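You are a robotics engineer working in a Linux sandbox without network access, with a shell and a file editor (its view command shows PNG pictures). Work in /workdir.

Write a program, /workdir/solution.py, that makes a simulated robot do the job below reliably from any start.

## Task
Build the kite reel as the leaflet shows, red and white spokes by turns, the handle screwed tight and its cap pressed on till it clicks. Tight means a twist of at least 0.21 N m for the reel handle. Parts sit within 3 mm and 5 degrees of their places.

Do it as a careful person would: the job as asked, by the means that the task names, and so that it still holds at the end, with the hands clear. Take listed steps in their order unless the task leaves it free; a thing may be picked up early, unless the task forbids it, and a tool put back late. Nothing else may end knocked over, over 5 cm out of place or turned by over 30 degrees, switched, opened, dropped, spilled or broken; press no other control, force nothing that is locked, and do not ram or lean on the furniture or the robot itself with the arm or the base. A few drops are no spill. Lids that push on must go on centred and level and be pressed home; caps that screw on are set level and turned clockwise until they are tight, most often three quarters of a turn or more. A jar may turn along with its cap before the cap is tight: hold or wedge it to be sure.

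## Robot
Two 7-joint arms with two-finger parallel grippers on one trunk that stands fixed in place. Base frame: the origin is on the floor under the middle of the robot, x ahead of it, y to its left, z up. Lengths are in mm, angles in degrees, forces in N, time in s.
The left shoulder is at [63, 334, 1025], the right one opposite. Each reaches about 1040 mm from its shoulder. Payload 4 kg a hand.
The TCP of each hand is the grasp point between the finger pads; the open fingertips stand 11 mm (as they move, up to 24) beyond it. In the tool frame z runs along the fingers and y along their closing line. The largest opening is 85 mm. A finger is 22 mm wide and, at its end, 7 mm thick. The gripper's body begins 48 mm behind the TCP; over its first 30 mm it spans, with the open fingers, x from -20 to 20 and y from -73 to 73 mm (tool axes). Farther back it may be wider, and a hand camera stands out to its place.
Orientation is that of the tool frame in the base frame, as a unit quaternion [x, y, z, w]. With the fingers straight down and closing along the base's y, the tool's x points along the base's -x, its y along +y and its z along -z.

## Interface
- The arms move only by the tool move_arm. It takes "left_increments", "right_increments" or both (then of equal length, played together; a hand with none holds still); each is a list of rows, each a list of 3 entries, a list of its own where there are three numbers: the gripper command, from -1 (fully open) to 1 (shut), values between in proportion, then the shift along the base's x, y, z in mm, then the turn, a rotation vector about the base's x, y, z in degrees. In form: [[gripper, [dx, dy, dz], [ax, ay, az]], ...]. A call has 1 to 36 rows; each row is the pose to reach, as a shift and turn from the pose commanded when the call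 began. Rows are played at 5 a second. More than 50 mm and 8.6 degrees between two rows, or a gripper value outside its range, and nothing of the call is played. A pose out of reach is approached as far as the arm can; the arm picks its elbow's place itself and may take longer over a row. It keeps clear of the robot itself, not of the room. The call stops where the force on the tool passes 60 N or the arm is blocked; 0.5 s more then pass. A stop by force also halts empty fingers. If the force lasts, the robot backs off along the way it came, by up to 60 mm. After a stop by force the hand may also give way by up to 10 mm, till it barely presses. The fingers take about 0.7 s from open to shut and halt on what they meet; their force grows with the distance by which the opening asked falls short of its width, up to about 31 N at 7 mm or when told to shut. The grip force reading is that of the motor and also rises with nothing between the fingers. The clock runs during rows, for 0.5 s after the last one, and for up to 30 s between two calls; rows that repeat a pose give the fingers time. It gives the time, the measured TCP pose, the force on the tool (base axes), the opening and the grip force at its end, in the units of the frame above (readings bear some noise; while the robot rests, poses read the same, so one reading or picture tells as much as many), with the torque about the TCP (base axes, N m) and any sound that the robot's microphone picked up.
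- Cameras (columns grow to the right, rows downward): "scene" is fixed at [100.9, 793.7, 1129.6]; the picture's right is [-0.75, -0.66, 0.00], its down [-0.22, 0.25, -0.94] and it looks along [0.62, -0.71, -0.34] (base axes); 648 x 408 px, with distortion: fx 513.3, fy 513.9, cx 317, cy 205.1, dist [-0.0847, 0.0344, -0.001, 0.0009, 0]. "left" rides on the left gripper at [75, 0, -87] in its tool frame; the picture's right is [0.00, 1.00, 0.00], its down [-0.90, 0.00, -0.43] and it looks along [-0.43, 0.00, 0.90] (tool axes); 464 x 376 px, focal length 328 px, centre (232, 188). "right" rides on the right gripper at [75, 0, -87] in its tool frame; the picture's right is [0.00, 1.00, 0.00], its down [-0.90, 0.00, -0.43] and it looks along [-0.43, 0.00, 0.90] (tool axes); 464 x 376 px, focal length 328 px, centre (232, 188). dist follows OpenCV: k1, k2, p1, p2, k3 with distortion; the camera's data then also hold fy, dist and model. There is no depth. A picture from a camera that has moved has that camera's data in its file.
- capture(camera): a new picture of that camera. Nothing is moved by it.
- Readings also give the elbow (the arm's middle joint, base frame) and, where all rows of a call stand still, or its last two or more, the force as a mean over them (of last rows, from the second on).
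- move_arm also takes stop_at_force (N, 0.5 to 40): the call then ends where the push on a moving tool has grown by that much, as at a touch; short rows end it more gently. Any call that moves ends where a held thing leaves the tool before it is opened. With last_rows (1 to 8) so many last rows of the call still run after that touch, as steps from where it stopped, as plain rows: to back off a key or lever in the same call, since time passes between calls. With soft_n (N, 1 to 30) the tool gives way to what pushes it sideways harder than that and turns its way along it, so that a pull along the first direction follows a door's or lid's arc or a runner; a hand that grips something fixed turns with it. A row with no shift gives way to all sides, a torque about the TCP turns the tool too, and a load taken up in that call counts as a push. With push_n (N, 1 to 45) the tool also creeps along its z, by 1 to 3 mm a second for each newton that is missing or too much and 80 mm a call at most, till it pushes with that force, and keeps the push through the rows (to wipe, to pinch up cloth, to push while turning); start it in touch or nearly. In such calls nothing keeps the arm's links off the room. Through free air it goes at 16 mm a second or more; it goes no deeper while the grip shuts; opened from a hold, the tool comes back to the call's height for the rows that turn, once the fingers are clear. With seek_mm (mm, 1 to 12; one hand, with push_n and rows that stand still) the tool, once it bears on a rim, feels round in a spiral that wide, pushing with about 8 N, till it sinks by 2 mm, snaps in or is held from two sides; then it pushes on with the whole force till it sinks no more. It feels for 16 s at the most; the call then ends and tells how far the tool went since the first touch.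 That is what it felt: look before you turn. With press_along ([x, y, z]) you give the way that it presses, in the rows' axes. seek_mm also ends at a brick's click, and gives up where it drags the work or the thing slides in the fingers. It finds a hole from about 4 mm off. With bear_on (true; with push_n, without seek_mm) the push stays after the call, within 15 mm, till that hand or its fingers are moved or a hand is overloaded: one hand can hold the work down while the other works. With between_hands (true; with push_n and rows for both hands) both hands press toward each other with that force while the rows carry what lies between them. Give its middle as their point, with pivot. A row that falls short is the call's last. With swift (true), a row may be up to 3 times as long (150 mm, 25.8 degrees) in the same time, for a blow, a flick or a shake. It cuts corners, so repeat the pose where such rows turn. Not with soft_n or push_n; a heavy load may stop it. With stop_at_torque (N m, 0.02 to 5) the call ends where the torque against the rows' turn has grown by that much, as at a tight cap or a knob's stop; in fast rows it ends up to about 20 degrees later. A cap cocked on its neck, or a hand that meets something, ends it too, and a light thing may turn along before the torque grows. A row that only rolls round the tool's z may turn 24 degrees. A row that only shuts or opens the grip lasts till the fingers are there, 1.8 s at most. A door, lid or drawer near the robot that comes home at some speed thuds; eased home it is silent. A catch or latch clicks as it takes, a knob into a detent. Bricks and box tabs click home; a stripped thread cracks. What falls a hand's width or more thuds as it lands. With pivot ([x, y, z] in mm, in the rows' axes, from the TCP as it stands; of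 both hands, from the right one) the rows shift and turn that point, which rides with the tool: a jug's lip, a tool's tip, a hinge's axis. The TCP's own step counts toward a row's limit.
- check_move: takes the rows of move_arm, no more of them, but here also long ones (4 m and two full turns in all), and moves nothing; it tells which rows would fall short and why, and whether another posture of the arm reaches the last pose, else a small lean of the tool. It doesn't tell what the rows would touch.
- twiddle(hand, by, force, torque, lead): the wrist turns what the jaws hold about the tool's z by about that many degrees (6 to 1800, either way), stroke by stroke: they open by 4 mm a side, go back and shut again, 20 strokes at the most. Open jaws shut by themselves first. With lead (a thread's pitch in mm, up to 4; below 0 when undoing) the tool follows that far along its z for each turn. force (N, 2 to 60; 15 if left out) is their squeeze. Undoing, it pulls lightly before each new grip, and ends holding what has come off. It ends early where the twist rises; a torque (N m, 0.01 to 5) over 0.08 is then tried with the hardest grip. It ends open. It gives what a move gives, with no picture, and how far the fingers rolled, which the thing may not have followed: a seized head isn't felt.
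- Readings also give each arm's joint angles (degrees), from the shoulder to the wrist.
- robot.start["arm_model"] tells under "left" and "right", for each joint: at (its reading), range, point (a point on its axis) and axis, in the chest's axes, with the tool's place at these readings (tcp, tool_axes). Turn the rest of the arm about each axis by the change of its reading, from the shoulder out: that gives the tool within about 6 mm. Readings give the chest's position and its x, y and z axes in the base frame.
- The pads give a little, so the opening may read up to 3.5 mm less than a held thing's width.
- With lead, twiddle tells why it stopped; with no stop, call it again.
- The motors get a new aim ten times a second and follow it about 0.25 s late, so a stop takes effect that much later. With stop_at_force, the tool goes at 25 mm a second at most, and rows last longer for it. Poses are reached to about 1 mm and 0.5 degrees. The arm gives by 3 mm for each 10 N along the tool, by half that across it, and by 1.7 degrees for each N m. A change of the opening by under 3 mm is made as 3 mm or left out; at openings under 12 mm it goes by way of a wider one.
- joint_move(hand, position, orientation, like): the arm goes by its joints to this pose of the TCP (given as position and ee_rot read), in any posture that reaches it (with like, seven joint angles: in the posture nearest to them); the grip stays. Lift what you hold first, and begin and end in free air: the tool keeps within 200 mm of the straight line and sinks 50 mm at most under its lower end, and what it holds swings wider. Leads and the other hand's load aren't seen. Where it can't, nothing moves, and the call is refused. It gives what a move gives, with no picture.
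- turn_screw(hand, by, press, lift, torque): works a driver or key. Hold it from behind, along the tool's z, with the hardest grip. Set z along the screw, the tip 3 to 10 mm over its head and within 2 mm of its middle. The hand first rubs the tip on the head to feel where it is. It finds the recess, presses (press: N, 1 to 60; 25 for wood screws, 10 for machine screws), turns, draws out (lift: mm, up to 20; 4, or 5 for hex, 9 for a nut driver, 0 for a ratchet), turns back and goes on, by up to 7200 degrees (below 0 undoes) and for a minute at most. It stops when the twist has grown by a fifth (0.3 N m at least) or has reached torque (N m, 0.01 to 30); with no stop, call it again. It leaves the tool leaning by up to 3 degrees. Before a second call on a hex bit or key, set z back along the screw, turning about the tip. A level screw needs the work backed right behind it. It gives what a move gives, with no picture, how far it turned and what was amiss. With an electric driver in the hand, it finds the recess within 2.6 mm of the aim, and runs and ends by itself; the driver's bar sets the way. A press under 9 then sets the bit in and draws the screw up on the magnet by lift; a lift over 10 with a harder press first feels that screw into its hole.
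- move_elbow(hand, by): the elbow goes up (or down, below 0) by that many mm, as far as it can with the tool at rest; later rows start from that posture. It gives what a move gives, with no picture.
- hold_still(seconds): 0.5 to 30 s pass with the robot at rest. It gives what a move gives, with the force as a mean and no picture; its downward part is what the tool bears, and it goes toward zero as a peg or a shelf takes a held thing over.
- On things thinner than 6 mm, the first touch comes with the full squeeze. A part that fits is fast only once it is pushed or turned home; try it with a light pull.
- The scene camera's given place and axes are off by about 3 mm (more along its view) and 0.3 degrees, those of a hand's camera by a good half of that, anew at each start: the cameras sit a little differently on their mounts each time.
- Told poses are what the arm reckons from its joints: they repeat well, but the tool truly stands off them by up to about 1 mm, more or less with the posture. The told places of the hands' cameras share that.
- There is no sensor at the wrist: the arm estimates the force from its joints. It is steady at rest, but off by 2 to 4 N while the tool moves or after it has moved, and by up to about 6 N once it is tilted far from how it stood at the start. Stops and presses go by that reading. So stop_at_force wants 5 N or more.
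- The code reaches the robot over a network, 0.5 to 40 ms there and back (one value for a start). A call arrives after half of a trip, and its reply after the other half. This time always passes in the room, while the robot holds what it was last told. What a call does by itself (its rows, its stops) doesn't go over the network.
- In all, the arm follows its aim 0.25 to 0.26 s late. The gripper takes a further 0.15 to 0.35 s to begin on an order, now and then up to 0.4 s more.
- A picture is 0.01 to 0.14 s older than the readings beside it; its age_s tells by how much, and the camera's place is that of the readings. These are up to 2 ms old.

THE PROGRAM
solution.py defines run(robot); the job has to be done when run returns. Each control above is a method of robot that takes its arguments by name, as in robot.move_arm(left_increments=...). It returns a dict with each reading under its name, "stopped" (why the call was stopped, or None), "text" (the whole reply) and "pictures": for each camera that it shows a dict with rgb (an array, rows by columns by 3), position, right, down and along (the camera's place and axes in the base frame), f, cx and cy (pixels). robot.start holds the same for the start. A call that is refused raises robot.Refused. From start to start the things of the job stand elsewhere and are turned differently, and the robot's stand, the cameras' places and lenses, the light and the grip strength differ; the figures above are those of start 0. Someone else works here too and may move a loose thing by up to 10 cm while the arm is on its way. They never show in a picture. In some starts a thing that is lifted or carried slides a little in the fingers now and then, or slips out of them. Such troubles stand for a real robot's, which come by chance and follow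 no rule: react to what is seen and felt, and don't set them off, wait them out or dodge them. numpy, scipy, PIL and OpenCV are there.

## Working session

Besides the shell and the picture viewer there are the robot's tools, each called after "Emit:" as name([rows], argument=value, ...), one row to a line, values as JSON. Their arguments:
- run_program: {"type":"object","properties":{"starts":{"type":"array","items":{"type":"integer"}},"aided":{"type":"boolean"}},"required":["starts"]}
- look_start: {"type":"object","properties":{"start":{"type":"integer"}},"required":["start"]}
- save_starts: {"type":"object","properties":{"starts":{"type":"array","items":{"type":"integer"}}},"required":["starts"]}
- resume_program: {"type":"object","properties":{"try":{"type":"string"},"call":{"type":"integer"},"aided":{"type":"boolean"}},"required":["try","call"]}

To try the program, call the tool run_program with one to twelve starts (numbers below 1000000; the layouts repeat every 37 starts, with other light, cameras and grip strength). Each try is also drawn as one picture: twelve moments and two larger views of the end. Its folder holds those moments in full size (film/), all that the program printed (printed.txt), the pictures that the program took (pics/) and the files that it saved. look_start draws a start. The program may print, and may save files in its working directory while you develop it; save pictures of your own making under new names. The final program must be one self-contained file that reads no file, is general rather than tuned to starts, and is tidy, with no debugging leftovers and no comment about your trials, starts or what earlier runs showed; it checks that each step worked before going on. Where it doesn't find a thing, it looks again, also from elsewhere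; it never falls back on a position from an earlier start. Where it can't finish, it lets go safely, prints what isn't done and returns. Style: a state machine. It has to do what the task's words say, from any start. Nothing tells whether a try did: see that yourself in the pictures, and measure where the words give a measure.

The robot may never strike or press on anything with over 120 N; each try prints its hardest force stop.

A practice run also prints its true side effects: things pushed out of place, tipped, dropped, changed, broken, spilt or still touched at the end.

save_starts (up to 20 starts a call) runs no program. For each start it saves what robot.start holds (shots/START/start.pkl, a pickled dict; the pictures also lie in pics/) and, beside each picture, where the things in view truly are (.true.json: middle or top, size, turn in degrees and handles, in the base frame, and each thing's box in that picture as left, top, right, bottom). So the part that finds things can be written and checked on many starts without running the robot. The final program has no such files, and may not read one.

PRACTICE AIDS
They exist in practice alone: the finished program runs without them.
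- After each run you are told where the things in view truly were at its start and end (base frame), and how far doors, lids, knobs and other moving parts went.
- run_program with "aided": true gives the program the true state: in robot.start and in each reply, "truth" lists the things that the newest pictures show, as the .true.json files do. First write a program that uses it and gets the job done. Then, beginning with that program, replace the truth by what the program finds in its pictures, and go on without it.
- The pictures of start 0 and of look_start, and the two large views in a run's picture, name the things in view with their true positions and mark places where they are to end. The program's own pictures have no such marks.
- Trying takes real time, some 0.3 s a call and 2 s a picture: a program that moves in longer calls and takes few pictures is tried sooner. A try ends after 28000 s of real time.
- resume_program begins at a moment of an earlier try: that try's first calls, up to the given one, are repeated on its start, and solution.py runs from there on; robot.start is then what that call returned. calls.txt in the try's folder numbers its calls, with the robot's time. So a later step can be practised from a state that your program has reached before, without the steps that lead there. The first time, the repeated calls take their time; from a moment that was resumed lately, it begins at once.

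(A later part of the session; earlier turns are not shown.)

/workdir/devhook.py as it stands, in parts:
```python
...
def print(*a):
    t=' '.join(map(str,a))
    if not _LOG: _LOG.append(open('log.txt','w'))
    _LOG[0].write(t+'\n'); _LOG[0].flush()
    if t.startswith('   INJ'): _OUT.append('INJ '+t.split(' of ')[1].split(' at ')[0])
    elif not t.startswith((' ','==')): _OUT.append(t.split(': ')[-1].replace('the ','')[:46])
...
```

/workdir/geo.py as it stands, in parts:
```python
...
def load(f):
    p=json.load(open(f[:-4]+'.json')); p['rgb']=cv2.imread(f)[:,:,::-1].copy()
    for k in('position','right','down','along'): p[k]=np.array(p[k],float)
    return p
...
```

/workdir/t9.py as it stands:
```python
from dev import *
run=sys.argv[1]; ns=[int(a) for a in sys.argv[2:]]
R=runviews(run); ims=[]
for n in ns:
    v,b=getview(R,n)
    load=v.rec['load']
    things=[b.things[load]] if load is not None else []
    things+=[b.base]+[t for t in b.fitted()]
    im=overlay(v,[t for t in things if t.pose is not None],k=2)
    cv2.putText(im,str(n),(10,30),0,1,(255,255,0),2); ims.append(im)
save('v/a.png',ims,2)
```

View /workdir/v/a.png

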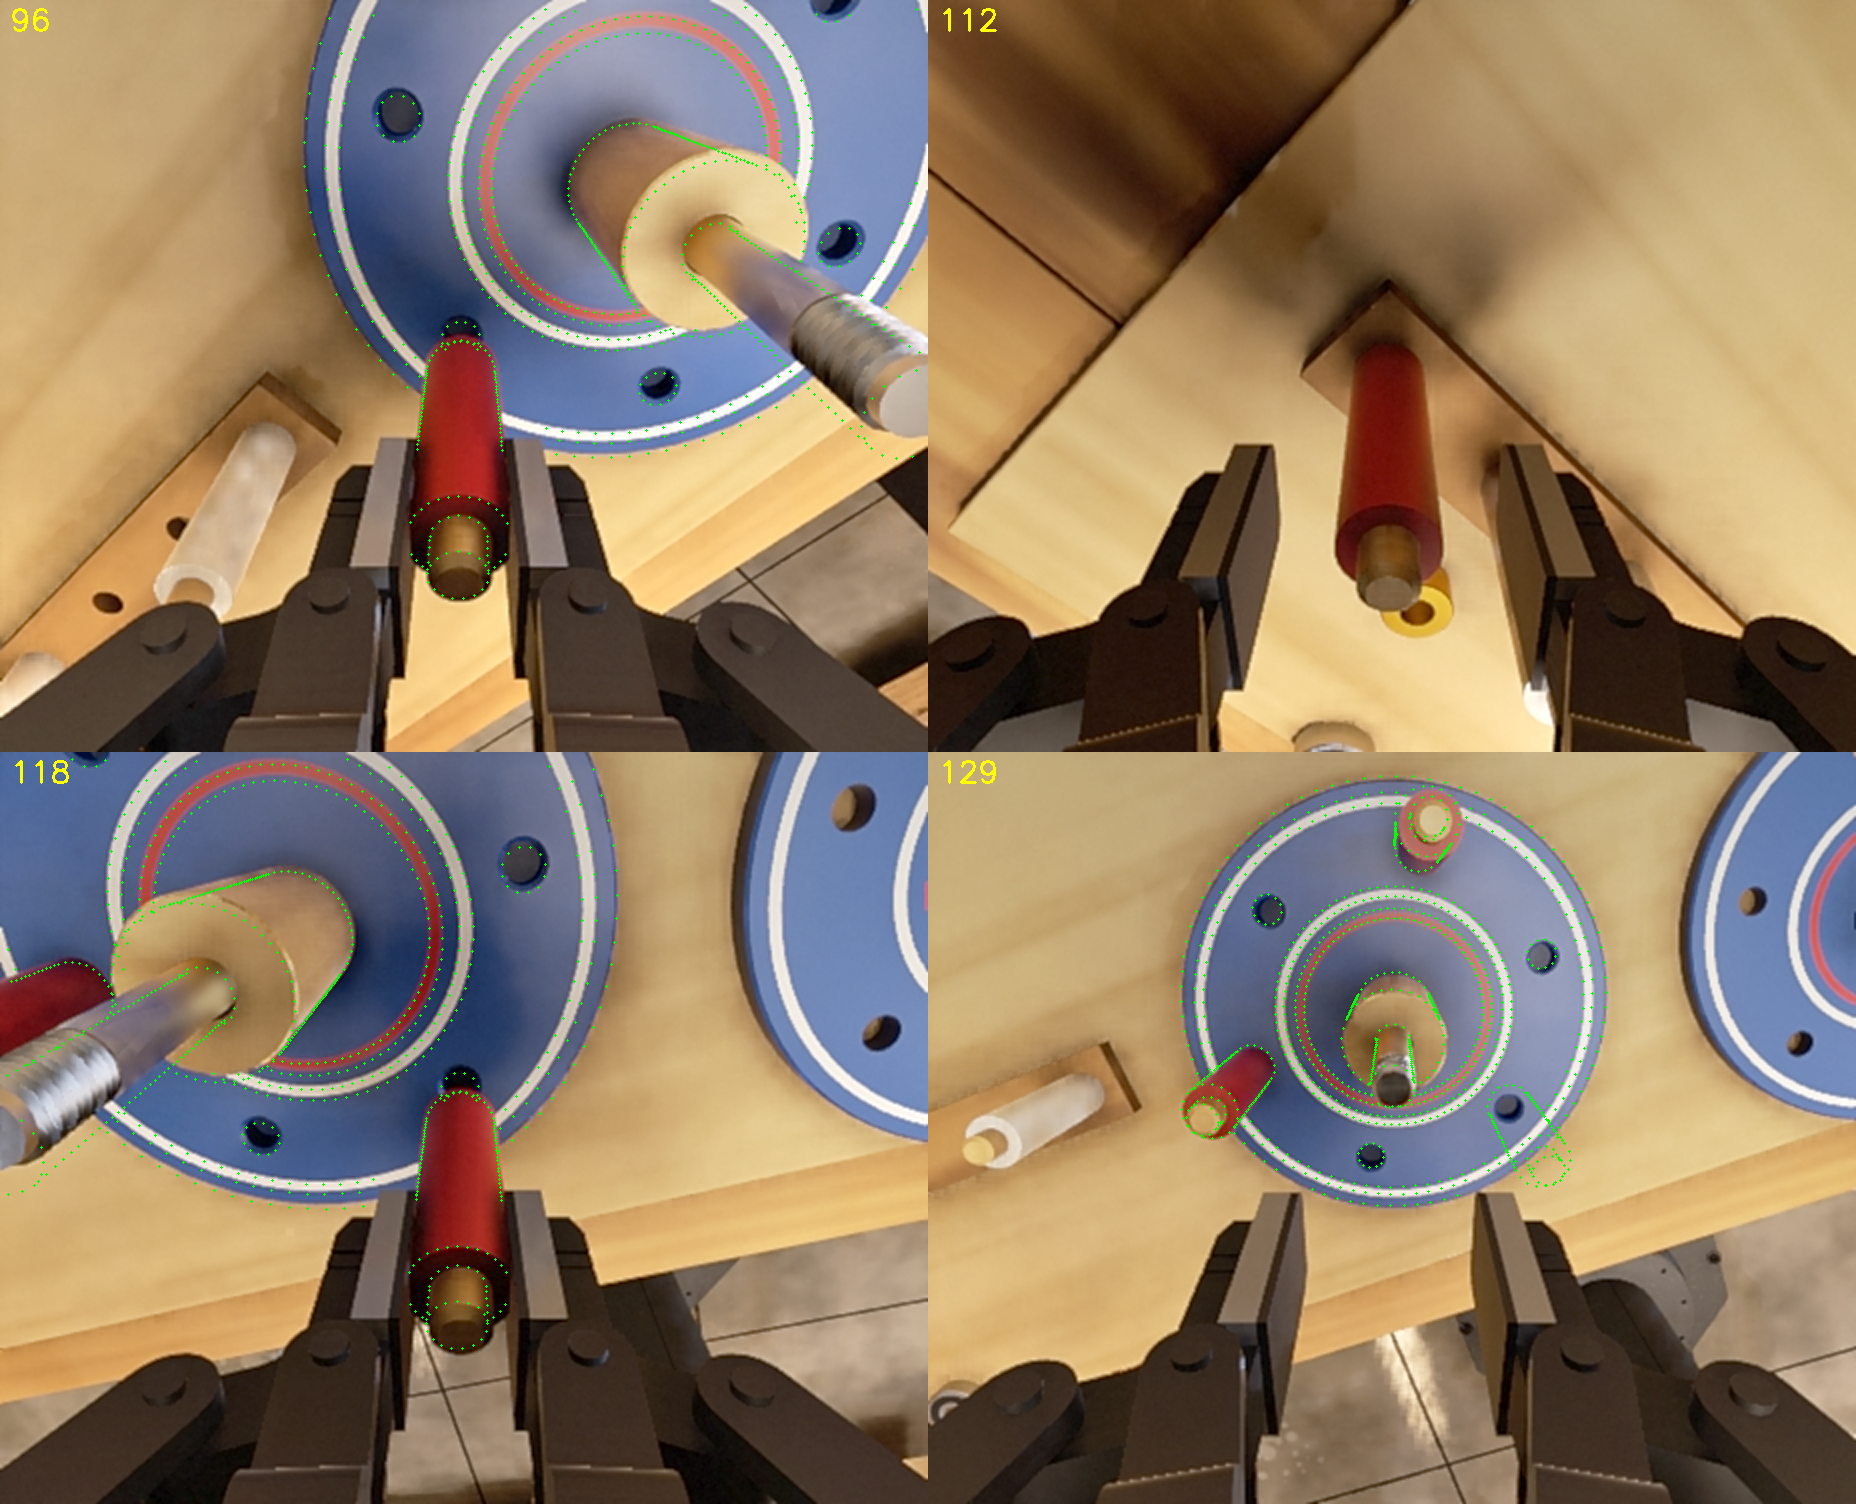

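```bash
cd /workdir && python3 t9.py 039_start232 185 190 192 194 200 213 && python3 -c "
import cv2; im=cv2.imread('/workdir/v/a.png'); cv2.imwrite('/workdir/v/a.png',cv2.resize(im,None,fx=0.7,fy=0.7,interpolation=cv2.INTER_AREA))"; grep -h calibrate runs/03[3-9]*/log.txt | awk '{print $3,$4,$5,$6,$7,$(NF)}' | python3 -c "
import sys,re,numpy as np
Z=[]
for l in sys.stdin:
    m=re.search(r'\[([^\]]*)\]',l); Z.append([float(a) for a in m.group(1).split()])
Z=np.array(Z); print(len(Z),Z.mean(0),Z.std(0),Z.min(0),Z.max(0)); print(np.sort(Z[:,2]).round(1))"; python3 - <<'E'
import json,glob
zs=set()
for f in glob.glob('/workdir/shots/*/**/*.true.json',recursive=True)+glob.glob('/workdir/pics/*.true.json'):
    try: T=json.load(open(f))
    except: continue
    T=T if isinstance(T,list) else T.get('things',T)
    for t in T:
        if isinstance(t,dict) and t.get('name')=='reel disc with axle': zs.add(round(t['centre'][2],1))
print(zs)
E
```

```text
{813.0}Traceback (most recent call last):
  File "<string>", line 6, in <module>
    Z=np.array(Z); print(len(Z),Z.mean(0),Z.std(0),Z.min(0),Z.max(0)); print(np.sort(Z[:,2]).round(1))
ValueError: setting an array element with a sequence. The requested array has an inhomogeneous shape after 1 dimensions. The detected shape was (96,) + inhomogeneous part.
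```

View /workdir/v/a.png

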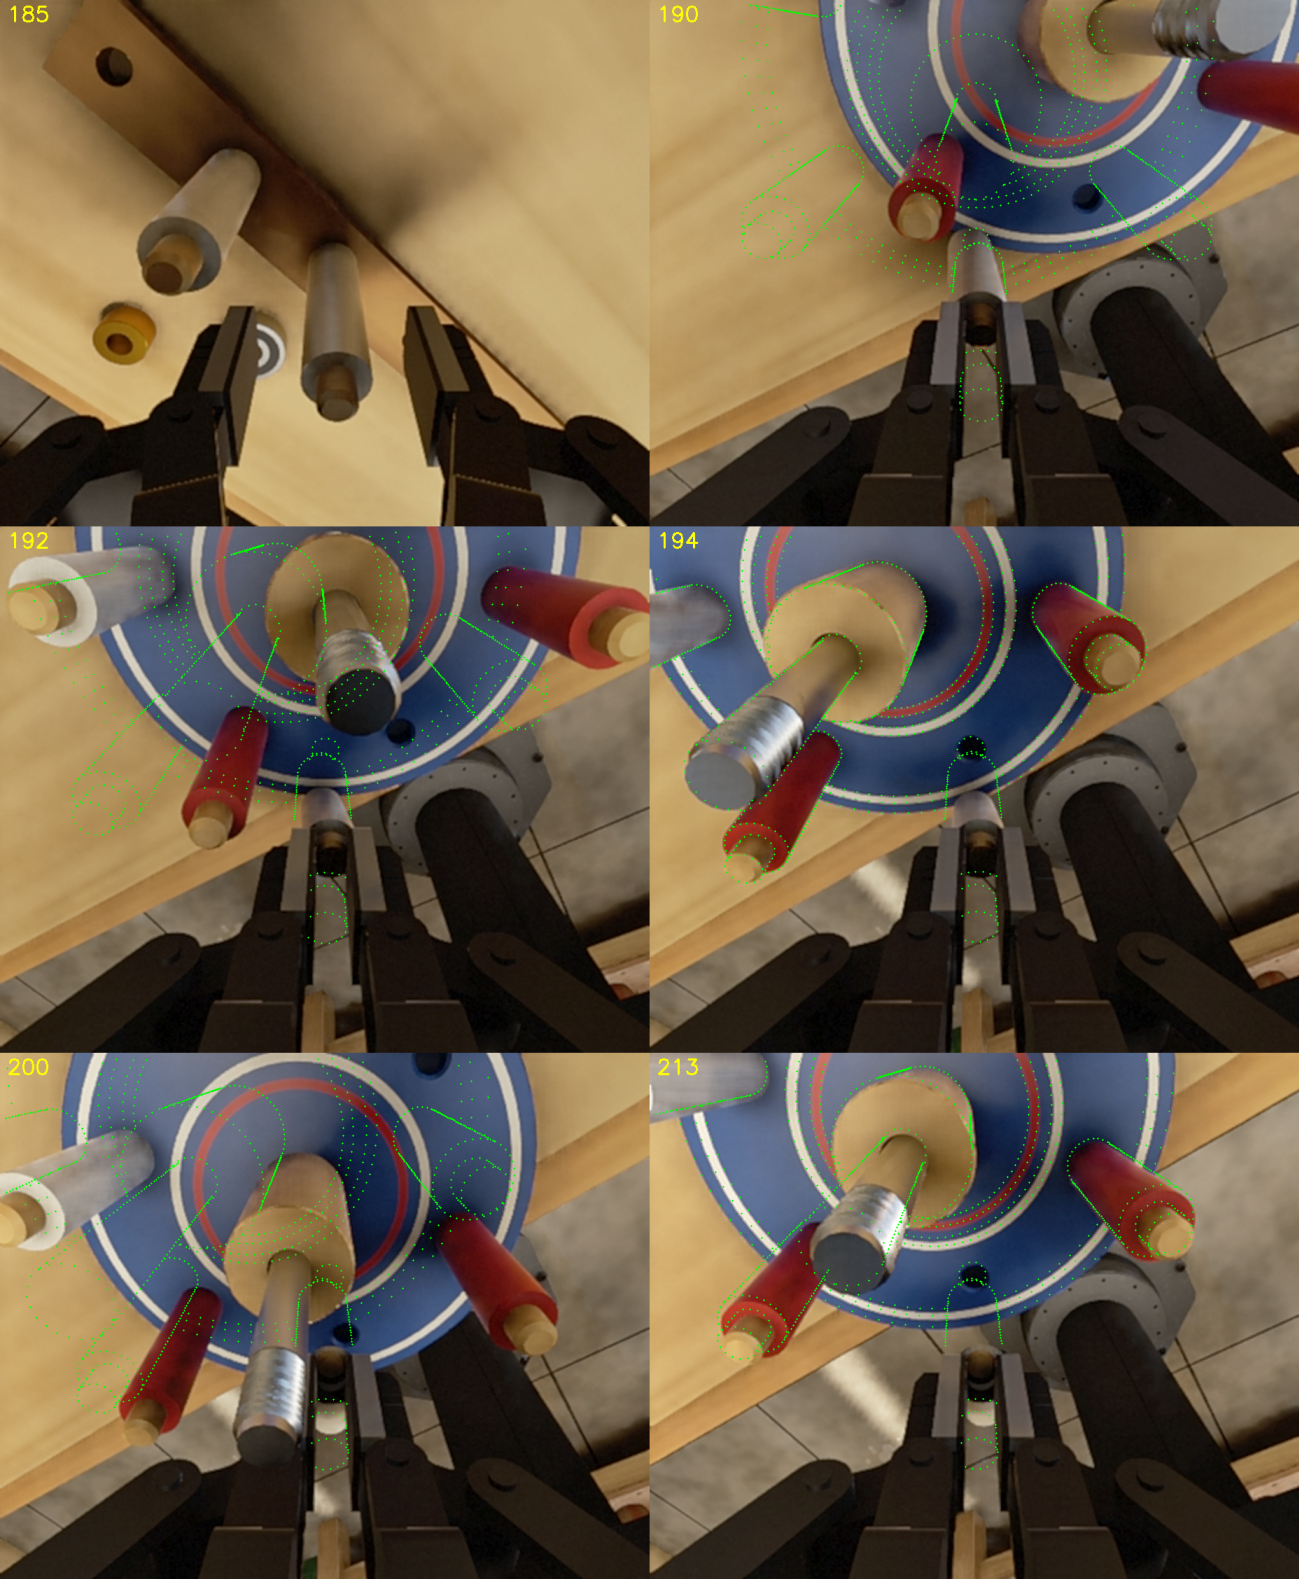

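```bash
cd /workdir && grep -h " calibrate " runs/03[3-9]*/log.txt | python3 -c "
import sys,re,numpy as np
Z=[]
for l in sys.stdin:
    m=re.search(r'\[([^\]]*)\]',l); Z.append([float(a) for a in m.group(1).split()])
Z=np.array(Z); print(len(Z),Z.mean(0),Z.std(0),Z.min(0),Z.max(0)); print(np.sort(Z[:,2]).round(1))"; grep -n -B8 -A6 "slipped" runs/039_start224/log.txt | cut -c1-180; grep -h -B3 "slipped out" runs/036*/log.txt runs/039*/log.txt | cut -c1-150
```

```text
96 [ 0.13333333 -0.60833333  0.546875  ] [1.09455724 0.97368144 2.18216985] [-2.7 -3.2 -4.2] [3.3 2.1 4.8]
[-4.2 -4.  -3.8 -3.8 -3.4 -3.3 -3.2 -3.1 -3.1 -3.1 -2.9 -2.9 -2.4 -2.4
 -2.1 -2.1 -1.8 -1.7 -1.4 -1.2 -1.1 -1.1 -1.  -0.8 -0.8 -0.8 -0.6 -0.5
 -0.4 -0.4 -0.4 -0.2  0.   0.1  0.2  0.2  0.2  0.2  0.3  0.3  0.4  0.4
  0.5  0.5  0.5  0.6  0.6  0.6  0.8  0.8  1.   1.1  1.1  1.1  1.2  1.2
  1.2  1.3  1.3  1.3  1.4  1.4  1.6  1.7  1.8  1.8  1.8  1.9  2.   2.
  2.2  2.2  2.2  2.2  2.4  2.5  2.6  2.6  2.7  2.7  2.7  2.7  3.   3.1
  3.2  3.2  3.2  3.2  3.4  3.4  3.4  3.4  4.2  4.4  4.5  4.8]
36-   #131 measure_hold judge 0.24 -> 0.24 turn 0.0 hold [-0.5  0.  77. ] [690.2 150.3 813.5]
37-   #131 follow_reel True 0.67 [637.4 117.3 743.9] -28.0 [637.4 117.3 812.4]
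38-   #139 insert depth -0.3 F [-1.1  2.7  4.4]
39-   #142 follow_reel True 0.89 [637.6 117.4 744. ] -28.0 [637.6 117.4 812.5]
40-   #142 seat_miss white spoke 0.85 0.1
41-== white spoke 2 #142 t=238 real=546
42-   #150 pick left white spoke at [646.3 397.7 821.1] tilt 0 J7 -60 gap 17.3 hold [-0.2  0.  77.5] [646.1 397.6 785.9]
43-      #151 stopped in row 15 (left hand): the held thing left the tool; the commanded pose is now the measured one
44:white spoke 2: the white spoke slipped out of the left hand
45-      #152 ['heard: thud']
46-== white spoke 2 #152 t=255 real=577
47-   #157 spot white spoke lost
48-   #178 spot white spoke lost
49-   #196 spot white spoke [526.2 763.  752.7]
50-   #201 spot white spoke lost
   #64 study hub [581.7  64.2 776.6]
   #71 pick left hub at [582.4  64.3 814.2] tilt 0 J7 -28 gap 29.6 hold [-0.  0. 70.] [582.5  64.2 776.9]
      #72 stopped in row 4 (left hand): the held thing left the tool; the commanded pose is now the measured one
hub: the hub slipped out of the left hand
--
   #276 study handle [552.  -15.2 793.5]
   #286 pick left handle at [550.6 -14.3 822.7] tilt 0 J7 -32 gap 30.8 hold [ 0.6  0.  78.6] [550.8 -14.4 793.6]
      #287 stopped in row 6 (left hand): the held thing left the tool; the commanded pose is now the measured one
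handle set on: the handle slipped out of the left hand
--
      #376 joint_move
   #382 pick left cap at [ 545.6 -231.8  769.5] tilt 12 J7 -5 gap 30.8 hold [-1.1  0.  25. ] [ 548.5 -234.6  753.4]
      #383 stopped in row 12 (left hand): the held thing left the tool; the commanded pose is now the measured one
cap set on: the cap slipped out of the left hand
--
== white spoke 2 #142 t=238 real=546
   #150 pick left white spoke at [646.3 397.7 821.1] tilt 0 J7 -60 gap 17.3 hold [-0.2  0.  77.5] [646.1 397.6 785.9]
      #151 stopped in row 15 (left hand): the held thing left the tool; the commanded pose is now the measured one
white spoke 2: the white spoke slipped out of the left hand
--
== brass collar #227 t=364 real=883
   #234 pick left brass collar at [574.8 430.8 770.2] tilt 0 J7 -42 gap 21.7 hold [-0.5  0.  26. ] [574.4 430.6 750.2]
      #235 stopped in row 9 (left hand): the held thing left the tool; the commanded pose is now the measured one
brass collar: the brass collar slipped out of the left hand
--
   #275 pick right handle at [ 618.1 -303.4  770.7] tilt 28 J7 -141 gap 31.5 hold [58.8  0.  43.3] [ 605.4 -284.6  759.9]
      #276 right hand would fall short: row 28, 29 (row 28: joint 7 at its end (1 is at the shoulder); short by 3.0 mm and 63.0 degrees; another postu
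      #277 stopped in row 5 (right hand): the held thing left the tool; the commanded pose is now the measured one
handle set on: the handle slipped out of the right hand
--
   #393 study cap [ 587.9 -243.1  752.5]
   #402 pick left cap at [ 585.8 -238.9  770.1] tilt 12 J7 7 gap 31.7 hold [-1.8  0.  25.7] [ 588.4 -241.5  753.1]
      #403 stopped in row 10 (left hand): the held thing left the tool; the commanded pose is now the measured one
cap set on: the cap slipped out of the left hand
```

```bash
cd /workdir && cat lay2.py; cat mock.py; sed -n 1,200p src/p1.py
```

```text
exec(open("lay.py").read().split("\nif __name__")[0])
PATHS=[]
_pl=Arm.play
def pl(s,poses):
    if s.load is not None and len(poses)>4:
        P=[]
        for p in poses:
            t=Thing(s.load.shape,p*s.hold); P.append([*t.middle[:2],t.skin[:,2].min()])
        PATHS.append((s.load.shape.name,np.array(P)))
    _pl(s,poses)
Arm.play=pl
_w=Planner.way; CPU=[]
def w(s,a,g):
    t0=time.time(); r=_w(s,a,g); CPU.append(time.time()-t0); return r
Planner.way=w
ims=[]
for n in map(int,sys.argv[1:]):
    m,j,b=make(n); m.log=[]; b0=make(n)[2]; PATHS.clear()
    for k in ('handle run down','handle tight','cap pressed home'): j.steps[k]=lambda:None
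    j.state='disc with axle'; j.TRIES=2; j.run()
    print(n,[(a.split()[-1],len(P),int((P[:,2]-744).mean()),int(P[:,2].max()-744)) for a,P in PATHS],m.bad[:2],'cpu',np.round(sorted(CPU)[-3:],1))
    ims+=[draw(b0,[P for a,P in PATHS if 'spoke' in a]),draw(b0,[P for a,P in PATHS if 'spoke' not in a])]
W,H=ims[0].size; out=Image.new('RGB',(2*W,len(ims)//2*H))
for i,im in enumerate(ims): out.paste(im,(i%2*W,i//2*H))
out.save('v/lay.png')
# kinematic dry run of the planning on the true layouts (no pictures)
exec(open('/workdir/dev.py').read())
class Refused(Exception): pass
class Mock:
    Refused=Refused
    def __init__(s,n):
        s.start=pickle.load(open('/workdir/shots/%d/start.pkl'%n,'rb')); s.st=dict(s.start); s.rows=0; s.bad=[]
    def set(s,side,pose,cmd=None):
        arm=getattr(s.job,side); j,strain=arm.posture(pose)
        if strain==np.inf: s.bad.append((s.job.state,side,pose.p.round().tolist(),j.round().tolist()))
        s.st[side+'_position']=pose.p; s.st[side+'_ee_rot']=Rotation.from_matrix(pose.R).as_quat(); s.st[side+'_joint angles']=j*arm.senses
    def move_arm(s,**k):
        side='left' if 'left_increments' in k else 'right'; arm=getattr(s.job,side); rows=k[side+'_increments']
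        assert len(rows)<=36
        prev=[0,[0,0,0],[0,0,0]]
        for r in rows:
            d=np.linalg.norm(np.subtract(r[1],prev[1])); tv=turn_of(turn(r[2])@turn(prev[2]).T); a=np.linalg.norm(tv)
            assert d<=50 and (a<=8.6 or (a<24 and abs(unit(tv)@arm.pose.axis)>.999)),(d,a)
            prev=r; s.set(side,Pose(arm.pose.p+r[1],turn(r[2])@arm.pose.R))
        s.rows+=len(rows)+2.5
        s.st[side+'_finger_gap']=(1-rows[-1][0])/2*85.3 if rows[-1][0]<1 else s.width
        return dict(s.st,text='',stopped=None)
    def check_move(s,**k): return dict(text='ok')
    def joint_move(s,hand,position,orientation,like):
        s.set(hand,Pose(position,Rotation.from_quat(orientation).as_matrix())); return dict(s.st,text='',stopped=None)
def layout(n):
    T={}
    for f in glob.glob('/workdir/shots/%d/**/*.true.json'%n,recursive=True):
        d=json.load(open(f))
        for t in (d if isinstance(d,list) else d['things']): T[(t['name'],round(t['centre'][1]/24) if 'spoke' in t['name'] else 0)]=t
    return list(T.values())
def make(n,log=True):
    m=Mock(n); j=m.job=Job(m); b=j.bench; T=layout(n)
    for t in T:
        if t['name'] in SH:
            th=next((x for x in b.things if x.shape is SH[t['name']] and x.pose is None),None)
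            if th is None: continue
            th.pose=truething(t).pose
    b.place_board()
    for a in (j.left,j.right): a.swing_to(j.parking(a))
    return m,j,b
Arm.look=lambda s:None; Arm.measure_hold=lambda s,v:None; Bench.follow=lambda *a,**k:True; Bench.follow_reel=lambda *a,**k:True
Bench.shows_reel=lambda *a:True; Job.seat_miss=lambda *a:0.; Bench.refine=lambda s,t,p,v,f:(1,p)
_pick=Job.pick
def pick(s,arm,t,*a):
    s.robot.width=t.shape.width; _pick(s,arm,t,*a); s.robot.log.append('%s:%s(%.0f)'%(arm.side[0],t.shape.name.split()[-1] if t.shape is not BASE else 'BASE',angle_between(arm.pose.axis,-UP))+(str(arm.joints[3:].round()) if t.shape is HANDLE and arm.side=='right' else ''))
Job.pick=pick
_lg=Job.let_go
def lg(s,arm):
    if arm.side=='right': s.robot.log.append('r>'+str(arm.joints[3:].round()))
    _lg(s,arm)
Job.let_go=lg
_hr=Job.hold_reel
def hr(s,t):
    s.robot.log.append('rhold%.0f'%bearing_of(t.axis)+str(s.right.posture(t)[0][3:].round())); _hr(s,t)
Job.hold_reel=hr
if __name__=='__main__':
  for n in map(int,sys.argv[1:]):
    t0=time.time(); m,j,b=make(n); m.log=[]
    miss=[t.shape.name for t in b.things if t.pose is None]
    if miss: print(n,'missing',miss); continue
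    def down():
        j.take_handle(-135); j.left.roll(270); b.one(HANDLE).seat=Pose(UP*124); b.set_reel(b.base.pose)
    def tight():
        arm=j.left; m.width=0
        try: j.tighten_handle()
        except Fault: pass
        j.release_reel()
    def press():
        try: m.width=0; j.press_cap()
        except Fault: pass
    j.steps['handle run down']=down; j.steps['handle tight']=tight; j.steps['cap pressed home']=press; j.state='disc with axle'; j.TRIES=2
    j.run()
    print(n,'t=%.0f cpu=%.0f'%(m.rows/5,time.time()-t0),b.base.pose.p.round(),' '.join(x for x in m.log if x[0]=='r' or not x.endswith('(0)') or 'BASE' in x))
    seen=set()
    for x in m.bad:
        if x[:2] not in seen: seen.add(x[:2]); print('    out of reach',x)
"""Builds the kite reel: hub, spokes, drilled disc, bearing, collar, handle and cap.

Every part is a turned shape that is found and measured by fitting its outline to the
pictures of the hand cameras. The left hand assembles. The right hand passes it what lies
too far off and holds the reel while the handle is tightened. Units: mm, degrees, N.
"""
import collections
import functools
import itertools
import re

import cv2
import numpy as np
from scipy.spatial.transform import Rotation

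UP = np.array([0.0, 0.0, 1.0])


# ---------------------------------------------------------------- geometry

def unit(v):
    return v / np.maximum(np.linalg.norm(v, axis=-1, keepdims=True), 1e-9)


def turn(vector):
    """The rotation matrix of a rotation vector."""
    return Rotation.from_rotvec(vector, degrees=True).as_matrix()


OVER = turn([180, 0, 0])


def turn_of(matrix):
    return Rotation.from_matrix(matrix).as_rotvec(degrees=True)


def turn_onto(a, b):
    """The least rotation that takes direction a to direction b."""
    normal = np.cross(a, b)
    if np.linalg.norm(normal) < 1e-9:
        normal = np.cross(a, [0.6, 0.8, 0.0]) * 1e-9
    return turn(unit(normal) * angle_between(a, b))


def angle_between(a, b):
    return np.degrees(np.arctan2(np.linalg.norm(np.cross(a, b)), np.dot(a, b)))


def heading(angle):
    return np.array([np.cos(np.radians(angle)), np.sin(np.radians(angle)), 0.0])


def bearing_of(v):
    return np.degrees(np.arctan2(v[1], v[0]))


def wrap(angle, period=360.0):
    return (angle + period / 2) % period - period / 2


def flat_distance(a, b):
    return float(np.hypot(a[0] - b[0], a[1] - b[1]))


class Pose:
    """A place p and axes R (as columns)."""

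    def __init__(self, p, R=np.eye(3)):
        self.p, self.R = np.array(p, float), np.array(R, float)

    def __mul__(self, other):
        return Pose(self.out(other.p), self.R @ other.R)

    def inverse(self):
        return Pose(-self.p @ self.R, self.R.T)

    def out(self, points):
        return np.asarray(points, float) @ self.R.T + self.p

    def into(self, points):
        return (points - self.p) @ self.R

    def moved(self, shift):
        return Pose(self.p + shift, self.R)

    def turned(self, rotation, about):
        return Pose(about + rotation @ (self.p - about), rotation @ self.R)

    @property
    def axis(self):
        return self.R[:, 2]


def ring(radius, height, angles):
    radius, height, angles = np.broadcast_arrays(radius, height, angles)
    return np.stack([radius * np.cos(angles), radius * np.sin(angles), height], -1)


class Shape:
    """A turned part. Its profile lists (radius, height, paint of the stretch that follows),
    out along the bottom, up the side and in over the top. grip gives the width between the
    pads, the height at which they hold, and how far that spot lies beyond the TCP."""

    GRAIN = 0.25
    BORDER = 4.0

    def __init__(self, name, profile, grip, holes=None, two_way=False):
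        self.name, self.holes, self.two_way = name, holes, two_way
        self.width, self.grip_height, self.grip_depth = grip
        self.corners = np.array([row[:2] for row in profile], float)
        self.paints = [row[2] for row in profile]
        self.runs = np.roll(self.corners, -1, 0) - self.corners
        self.normals = unit(self.runs[:, ::-1] * [1, -1])
        self.radius, self.height = self.corners.max(0)
        self.middle = UP * self.height / 2
        self.flip = Pose(UP * self.height, OVER)
        self.size = np.hypot(self.radius, self.height / 2)
        bend = (self.normals * np.roll(self.normals, 1, 0)).sum(1)
        self.creases = [bend[i] < 0.75 or paint != self.paints[i - 1]
                        for i, paint in enumerate(self.paints)]
        cells = (self.corners + [0, self.BORDER]) / self.GRAIN
        section = np.zeros((cells.max(0)[::-1] + self.BORDER / self.GRAIN).astype(int), np.uint8)
        cv2.fillPoly(section, [np.round(cells).astype(np.int32)], 1)
        self.section = cv2.erode(section, np.ones((3, 3), np.uint8)) > 0
        self.skin, self.skin_normals, self.skin_paints = self.cover(max(2.5, self.size / 14))

    def cover(self, spacing):
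        """Points spread over the surface, with their normals and paints."""
        points, normals, paints = [], [], []
        for corner, run, normal, paint in zip(self.corners, self.runs, self.normals, self.paints):
            steps = int(np.ceil(np.linalg.norm(run) / spacing)) if paint not in (None, 'bore') else 0
            for step in range(steps):
                radius, height = corner + run * (step + 0.5) / steps
                count = max(6, int(2 * np.pi * radius / spacing))
                angles = (np.arange(count) + step % 2 / 2) * 2 * np.pi / count
                points.append(ring(radius, height, angles))
                normals.append(ring(normal[0], normal[1], angles))
                paints += [paint] * count
        return np.concatenate(points), np.concatenate(normals), np.array(paints)

    def contains(self, points):
        rows = ((points[..., 2] + self.BORDER) / self.GRAIN + 0.5).astype(int)
        columns = (np.hypot(points[..., 0], points[..., 1]) / self.GRAIN + 0.5).astype(int)
        return self.section[np.clip(rows, 0, self.section.shape[0] - 1),
                            np.minimum(columns, self.section.shape[1] - 1)]

    def outline(self, eye, spacing, holes=True):
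        """Points and tangents of the edges that an eye at this place could see."""
        points, tangents = [], []
        eye_radius, eye_angle = np.hypot(eye[0], eye[1]), np.arctan2(eye[1], eye[0])
        for i, ((radius, height), run) in enumerate(zip(self.corners, self.runs)):
            normal = self.normals[i]
            if radius > 0:
                count = int(np.clip(2 * np.pi * radius / spacing, 12, 90))
                angles = np.arange(count) * 2 * np.pi / count
                outward = eye_radius * np.cos(angles - eye_angle) - radius
                before, after = (n[0] * outward + n[1] * (eye[2] - height) > 0
                                 for n in (self.normals[i - 1], normal))
                angles = angles[(before | after) if self.creases[i] else (before != after)]
                points.append(ring(radius, height, angles))
                tangents.append(ring(1.0, 0.0, angles + np.pi / 2))
            if normal[0] > 0.1:
                lean = normal[1] * (eye[2] - height) / normal[0]
                cosine = (radius - lean) / max(eye_radius, 1e-6)
                count = int(np.linalg.norm(run) / spacing + 0.5)
                if abs(cosine) < 1 and count:
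                    share = (np.arange(count) + 0.5) / count
                    for angle in eye_angle + np.arccos(cosine) * np.array([-1, 1]):
                        points.append(ring(radius + run[0] * share, height + run[1] * share, angle))
                        tangents.append(np.tile(unit(ring(run[0], run[1], angle)), (count, 1)))
        if self.holes and holes:
            radius, height = self.holes
            angles = np.arange(12) * np.pi / 6
            for hole in range(6):
                points.append(ring(radius, height, angles) + SPOKE_CIRCLE * heading(60 * hole))
                tangents.append(ring(1.0, 0.0, angles + np.pi / 2))
        return np.concatenate(points), np.concatenate(tangents)


def disc_face(height):
    return [(0, 0, 'blue'), (84.9, 0, 'blue'), (84.7, height, 'blue'), (79.3, height, 'white'),
            (75.8, height, 'blue'), (47.3, height, 'white'), (43.8, height, 'blue'),
            (39.3, height, 'red'), (35.8, height, 'blue')]


def spoke_shape(colour):
    return Shape(colour + ' spoke', [
        (0, 0, 'wood'), (4.9, 0, 'wood'), (4.9, 10.3, colour), (8.9, 10.3, colour),
        (8.9, 75.6, colour), (4.9, 75.6, 'wood'), (4.9, 84.5, 'wood'), (0, 84.5, None)],
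        grip=(18, 64, 13), two_way=True)


SPOKE_CIRCLE = 62.0
SHOULDER = (8.9, 80.6)
BASE = Shape('disc with axle', [
    *disc_face(15), (4.9, 15, 'steel'), (4.9, 137, 'steel'), (0, 137, None)],
    grip=(10, 94, 5), holes=(5.5, 15))
DISC = Shape('drilled disc', [
    *disc_face(12), (21.8, 12, 'blue'), (21.8, 25.5, 'blue'), (16, 25.5, 'blue'),
    (16, 22.6, 'blue'), (5.3, 22.6, 'bore'), (0, 22.6, None)], grip=(43, 20, 16.5), holes=(5.8, 12))
```

```bash
cd /workdir && ls shots | tr '\n' ' '; cat lay.py; python3 lay2.py 2 5 10 && python3 - <<'E'
import pickle,numpy as np
d=pickle.load(open('/workdir/runs/039_start224/state_152.pkl','rb')); print(d['where'],[t[2] for t in d['things']], d['board'], d['things'][0][0])
E
```

```text
0 1 10 11 12 13 14 15 16 17 18 19 2 20 21 22 23 24 25 26 27 28 29 3 30 31 32 33 34 35 36 37 38 4 46 5 6 7 8 9 exec(open('mock.py').read().split("if __name__")[0])
from PIL import Image, ImageDraw
def draw(b,paths=(),k=0.6):
    W,H=int(1100*k),int(520*k); im=Image.new('RGB',(W,H),'white'); d=ImageDraw.Draw(im)
    P=lambda p:((700-p[1])*k,(940-p[0])*k)
    for mid,half in ((np.zeros(2),b.BOARD_HALF),(b.RACK_MIDDLE,b.RACK_HALF)):
        d.polygon([P(b.board.out([*(mid+half*s),0])) for s in ((1,1),(1,-1),(-1,-1),(-1,1))],outline='gray')
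    for t in b.known():
        for q in t.skin[::2]: d.point(P(q),fill={'red spoke':'red','white spoke':'gray','handle':'brown','cap':'red'}.get(t.shape.name,'blue'))
    for path in paths:
        for q in path:
            h=np.clip((q[2]-744)/150,0,1); x,y=P(q); d.ellipse([x-2,y-2,x+2,y+2],fill=(int(255*h),int(200*(1-h)),0))
    return im
if __name__=='__main__':
    ims=[draw(make(n)[2]) for n in (0,1,3,6,9,14)]
    W,H=ims[0].size; out=Image.new('RGB',(2*W,3*H))
    for i,im in enumerate(ims): out.paste(im,(i%2*W,i//2*H))
    out.save('v/lay.png')
the kite reel is built
2 [('hub', 12, 80, 152), ('spoke', 20, 30, 48), ('spoke', 18, 24, 32), ('spoke', 26, 24, 32), ('spoke', 17, 29, 40), ('spoke', 16, 24, 32), ('spoke', 26, 25, 32), ('disc', 16, 109, 152), ('bearing', 18, 77, 152), ('collar', 20, 69, 152), ('handle', 26, 16, 22), ('handle', 13, 94, 152), ('cap', 20, 16, 16), ('cap', 15, 144, 243)] [] cpu [1.2 1.3 2.3]
the kite reel is built
5 [('hub', 18, 80, 152), ('spoke', 20, 27, 32), ('spoke', 18, 24, 32), ('spoke', 26, 24, 32), ('spoke', 17, 30, 48), ('spoke', 16, 24, 32), ('spoke', 26, 25, 32), ('disc', 16, 108, 152), ('bearing', 18, 75, 152), ('collar', 19, 69, 152), ('handle', 18, 18, 24), ('handle', 14, 96, 152), ('cap', 20, 16, 20), ('cap', 15, 147, 243)] [] cpu [1.4 1.8 2.3]
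the kite reel is built
10 [('hub', 13, 75, 152), ('spoke', 21, 30, 48), ('spoke', 18, 24, 32), ('spoke', 26, 24, 32), ('spoke', 17, 29, 40), ('spoke', 16, 24, 32), ('spoke', 26, 25, 32), ('disc', 16, 106, 152), ('bearing', 17, 79, 152), ('collar', 20, 69, 152), ('handle', 26, 19, 24), ('handle', 12, 99, 152), ('cap', 27, 15, 19), ('cap', 14, 148, 243)] [] cpu [1.8 1.8 2.3]
[590.7 178.3 879.1] [None, None, None, None, None, None, None, array([591.07186083, 178.68641676, 817.57741017]), None, None, None, None, None] (array([689.11399755, 120.17072215, 744.04620832]), array([[ 0.99964453, -0.02666104,  0.        ],
       [ 0.02666104,  0.99964453,  0.        ],
       [ 0.        ,  0.        ,  1.        ]])) (array([637.64648395, 117.4068992 , 744.03638249]), array([[ 0.88275045,  0.46984214,  0.        ],
       [-0.46984214,  0.88275045,  0.        ],
       [ 0.        ,  0.        ,  1.        ]]))
```

View /workdir/v/lay.png

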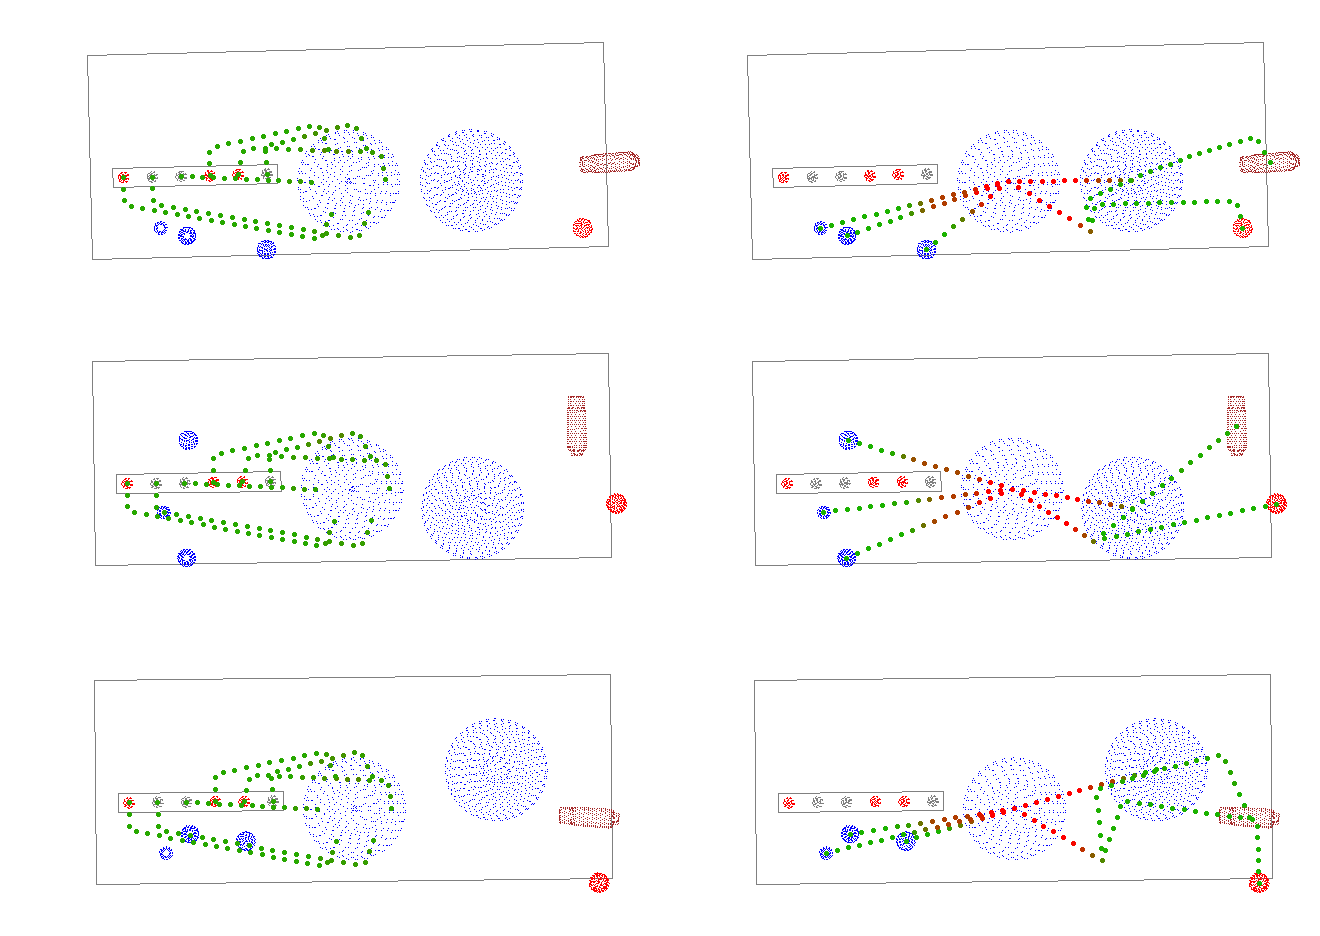

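```bash
cd /workdir && for f in $(grep -l "slipped out" runs/036*/log.txt runs/039*/log.txt runs/03[0-5]*/log.txt); do python3 - $f <<'E'
import sys,re,pickle,numpy as np,os
f=sys.argv[1]; L=open(f).read().split('\n')
for i,l in enumerate(L):
    if 'slipped out' in l and not any('INJ' in x for x in L[i-4:i]):
        n=next(re.search(r'#(\d+)',x).group(1) for x in L[i+1:] if x.startswith('=='))
        try:
            d=pickle.load(open(os.path.dirname(f)+'/state_%s.pkl'%n,'rb'))
            ls=[np.round(t[2]) for t in d['things'] if t[0] is None and t[2] is not None]
        except Exception as e: ls=None
        nx=next((x for x in L[i+1:] if ' spot ' in x or ' study ' in x),'')
        print(f.split('/')[1],l.split(': ')[-1][:40],ls,nx.strip()[:80],[x.strip() for x in L[i-3:i+3] if 'heard' in x])
E
done; ls runs/039_start224/film | head -20
```

```text
036_start207 the hub slipped out of the left hand [array([594.,  74., 830.])] #78 spot hub [578.   58.8 776.6] []
039_start222 the handle slipped out of the left hand [array([581.,  42., 899.])] #293 spot handle [568.1  11.1 793.5] []
039_start222 the cap slipped out of the left hand [array([591., -51., 769.])] #392 spot cap [ 579.7 -107.5  752.5] []
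039_start224 the white spoke slipped out of the left  [array([591., 179., 818.])] #157 spot white spoke lost ["#152 ['heard: thud']"]
039_start226 the brass collar slipped out of the left [array([598., 318., 765.])] #241 spot brass collar [590.1 355.7 750. ] []
039_start226 the handle slipped out of the right hand [array([ 593., -286.,  841.])] #284 spot handle [ 603.5 -290.6  759.9] []
039_start229 the cap slipped out of the left hand [array([609., -95., 770.])] #412 spot cap [ 599.1 -147.7  752.5] []
035_start153 the hub slipped out of the left hand [array([716., 350., 795.])] #58 spot hub err[-0.8 -0.7  0.6] lean 90.0/90 []
035_start153 the hub slipped out of the left hand [array([597., 310., 807.])] #80 spot hub err[ 0.1 -0.2  0.6] lean 90.0/90 []
035_start184 the hub slipped out of the left hand [array([582., 205., 827.])] #63 spot hub err[0.9 0.5 0.7] lean 0.0/0 []
00_0s.png
01_28s.png
02_77s.png
03_100s.png
04_127s.png
05_160s.png
06_228s.png
07_294s.png
08_401s.png
09_520s.png
10_800s.png
11_928s.png
```

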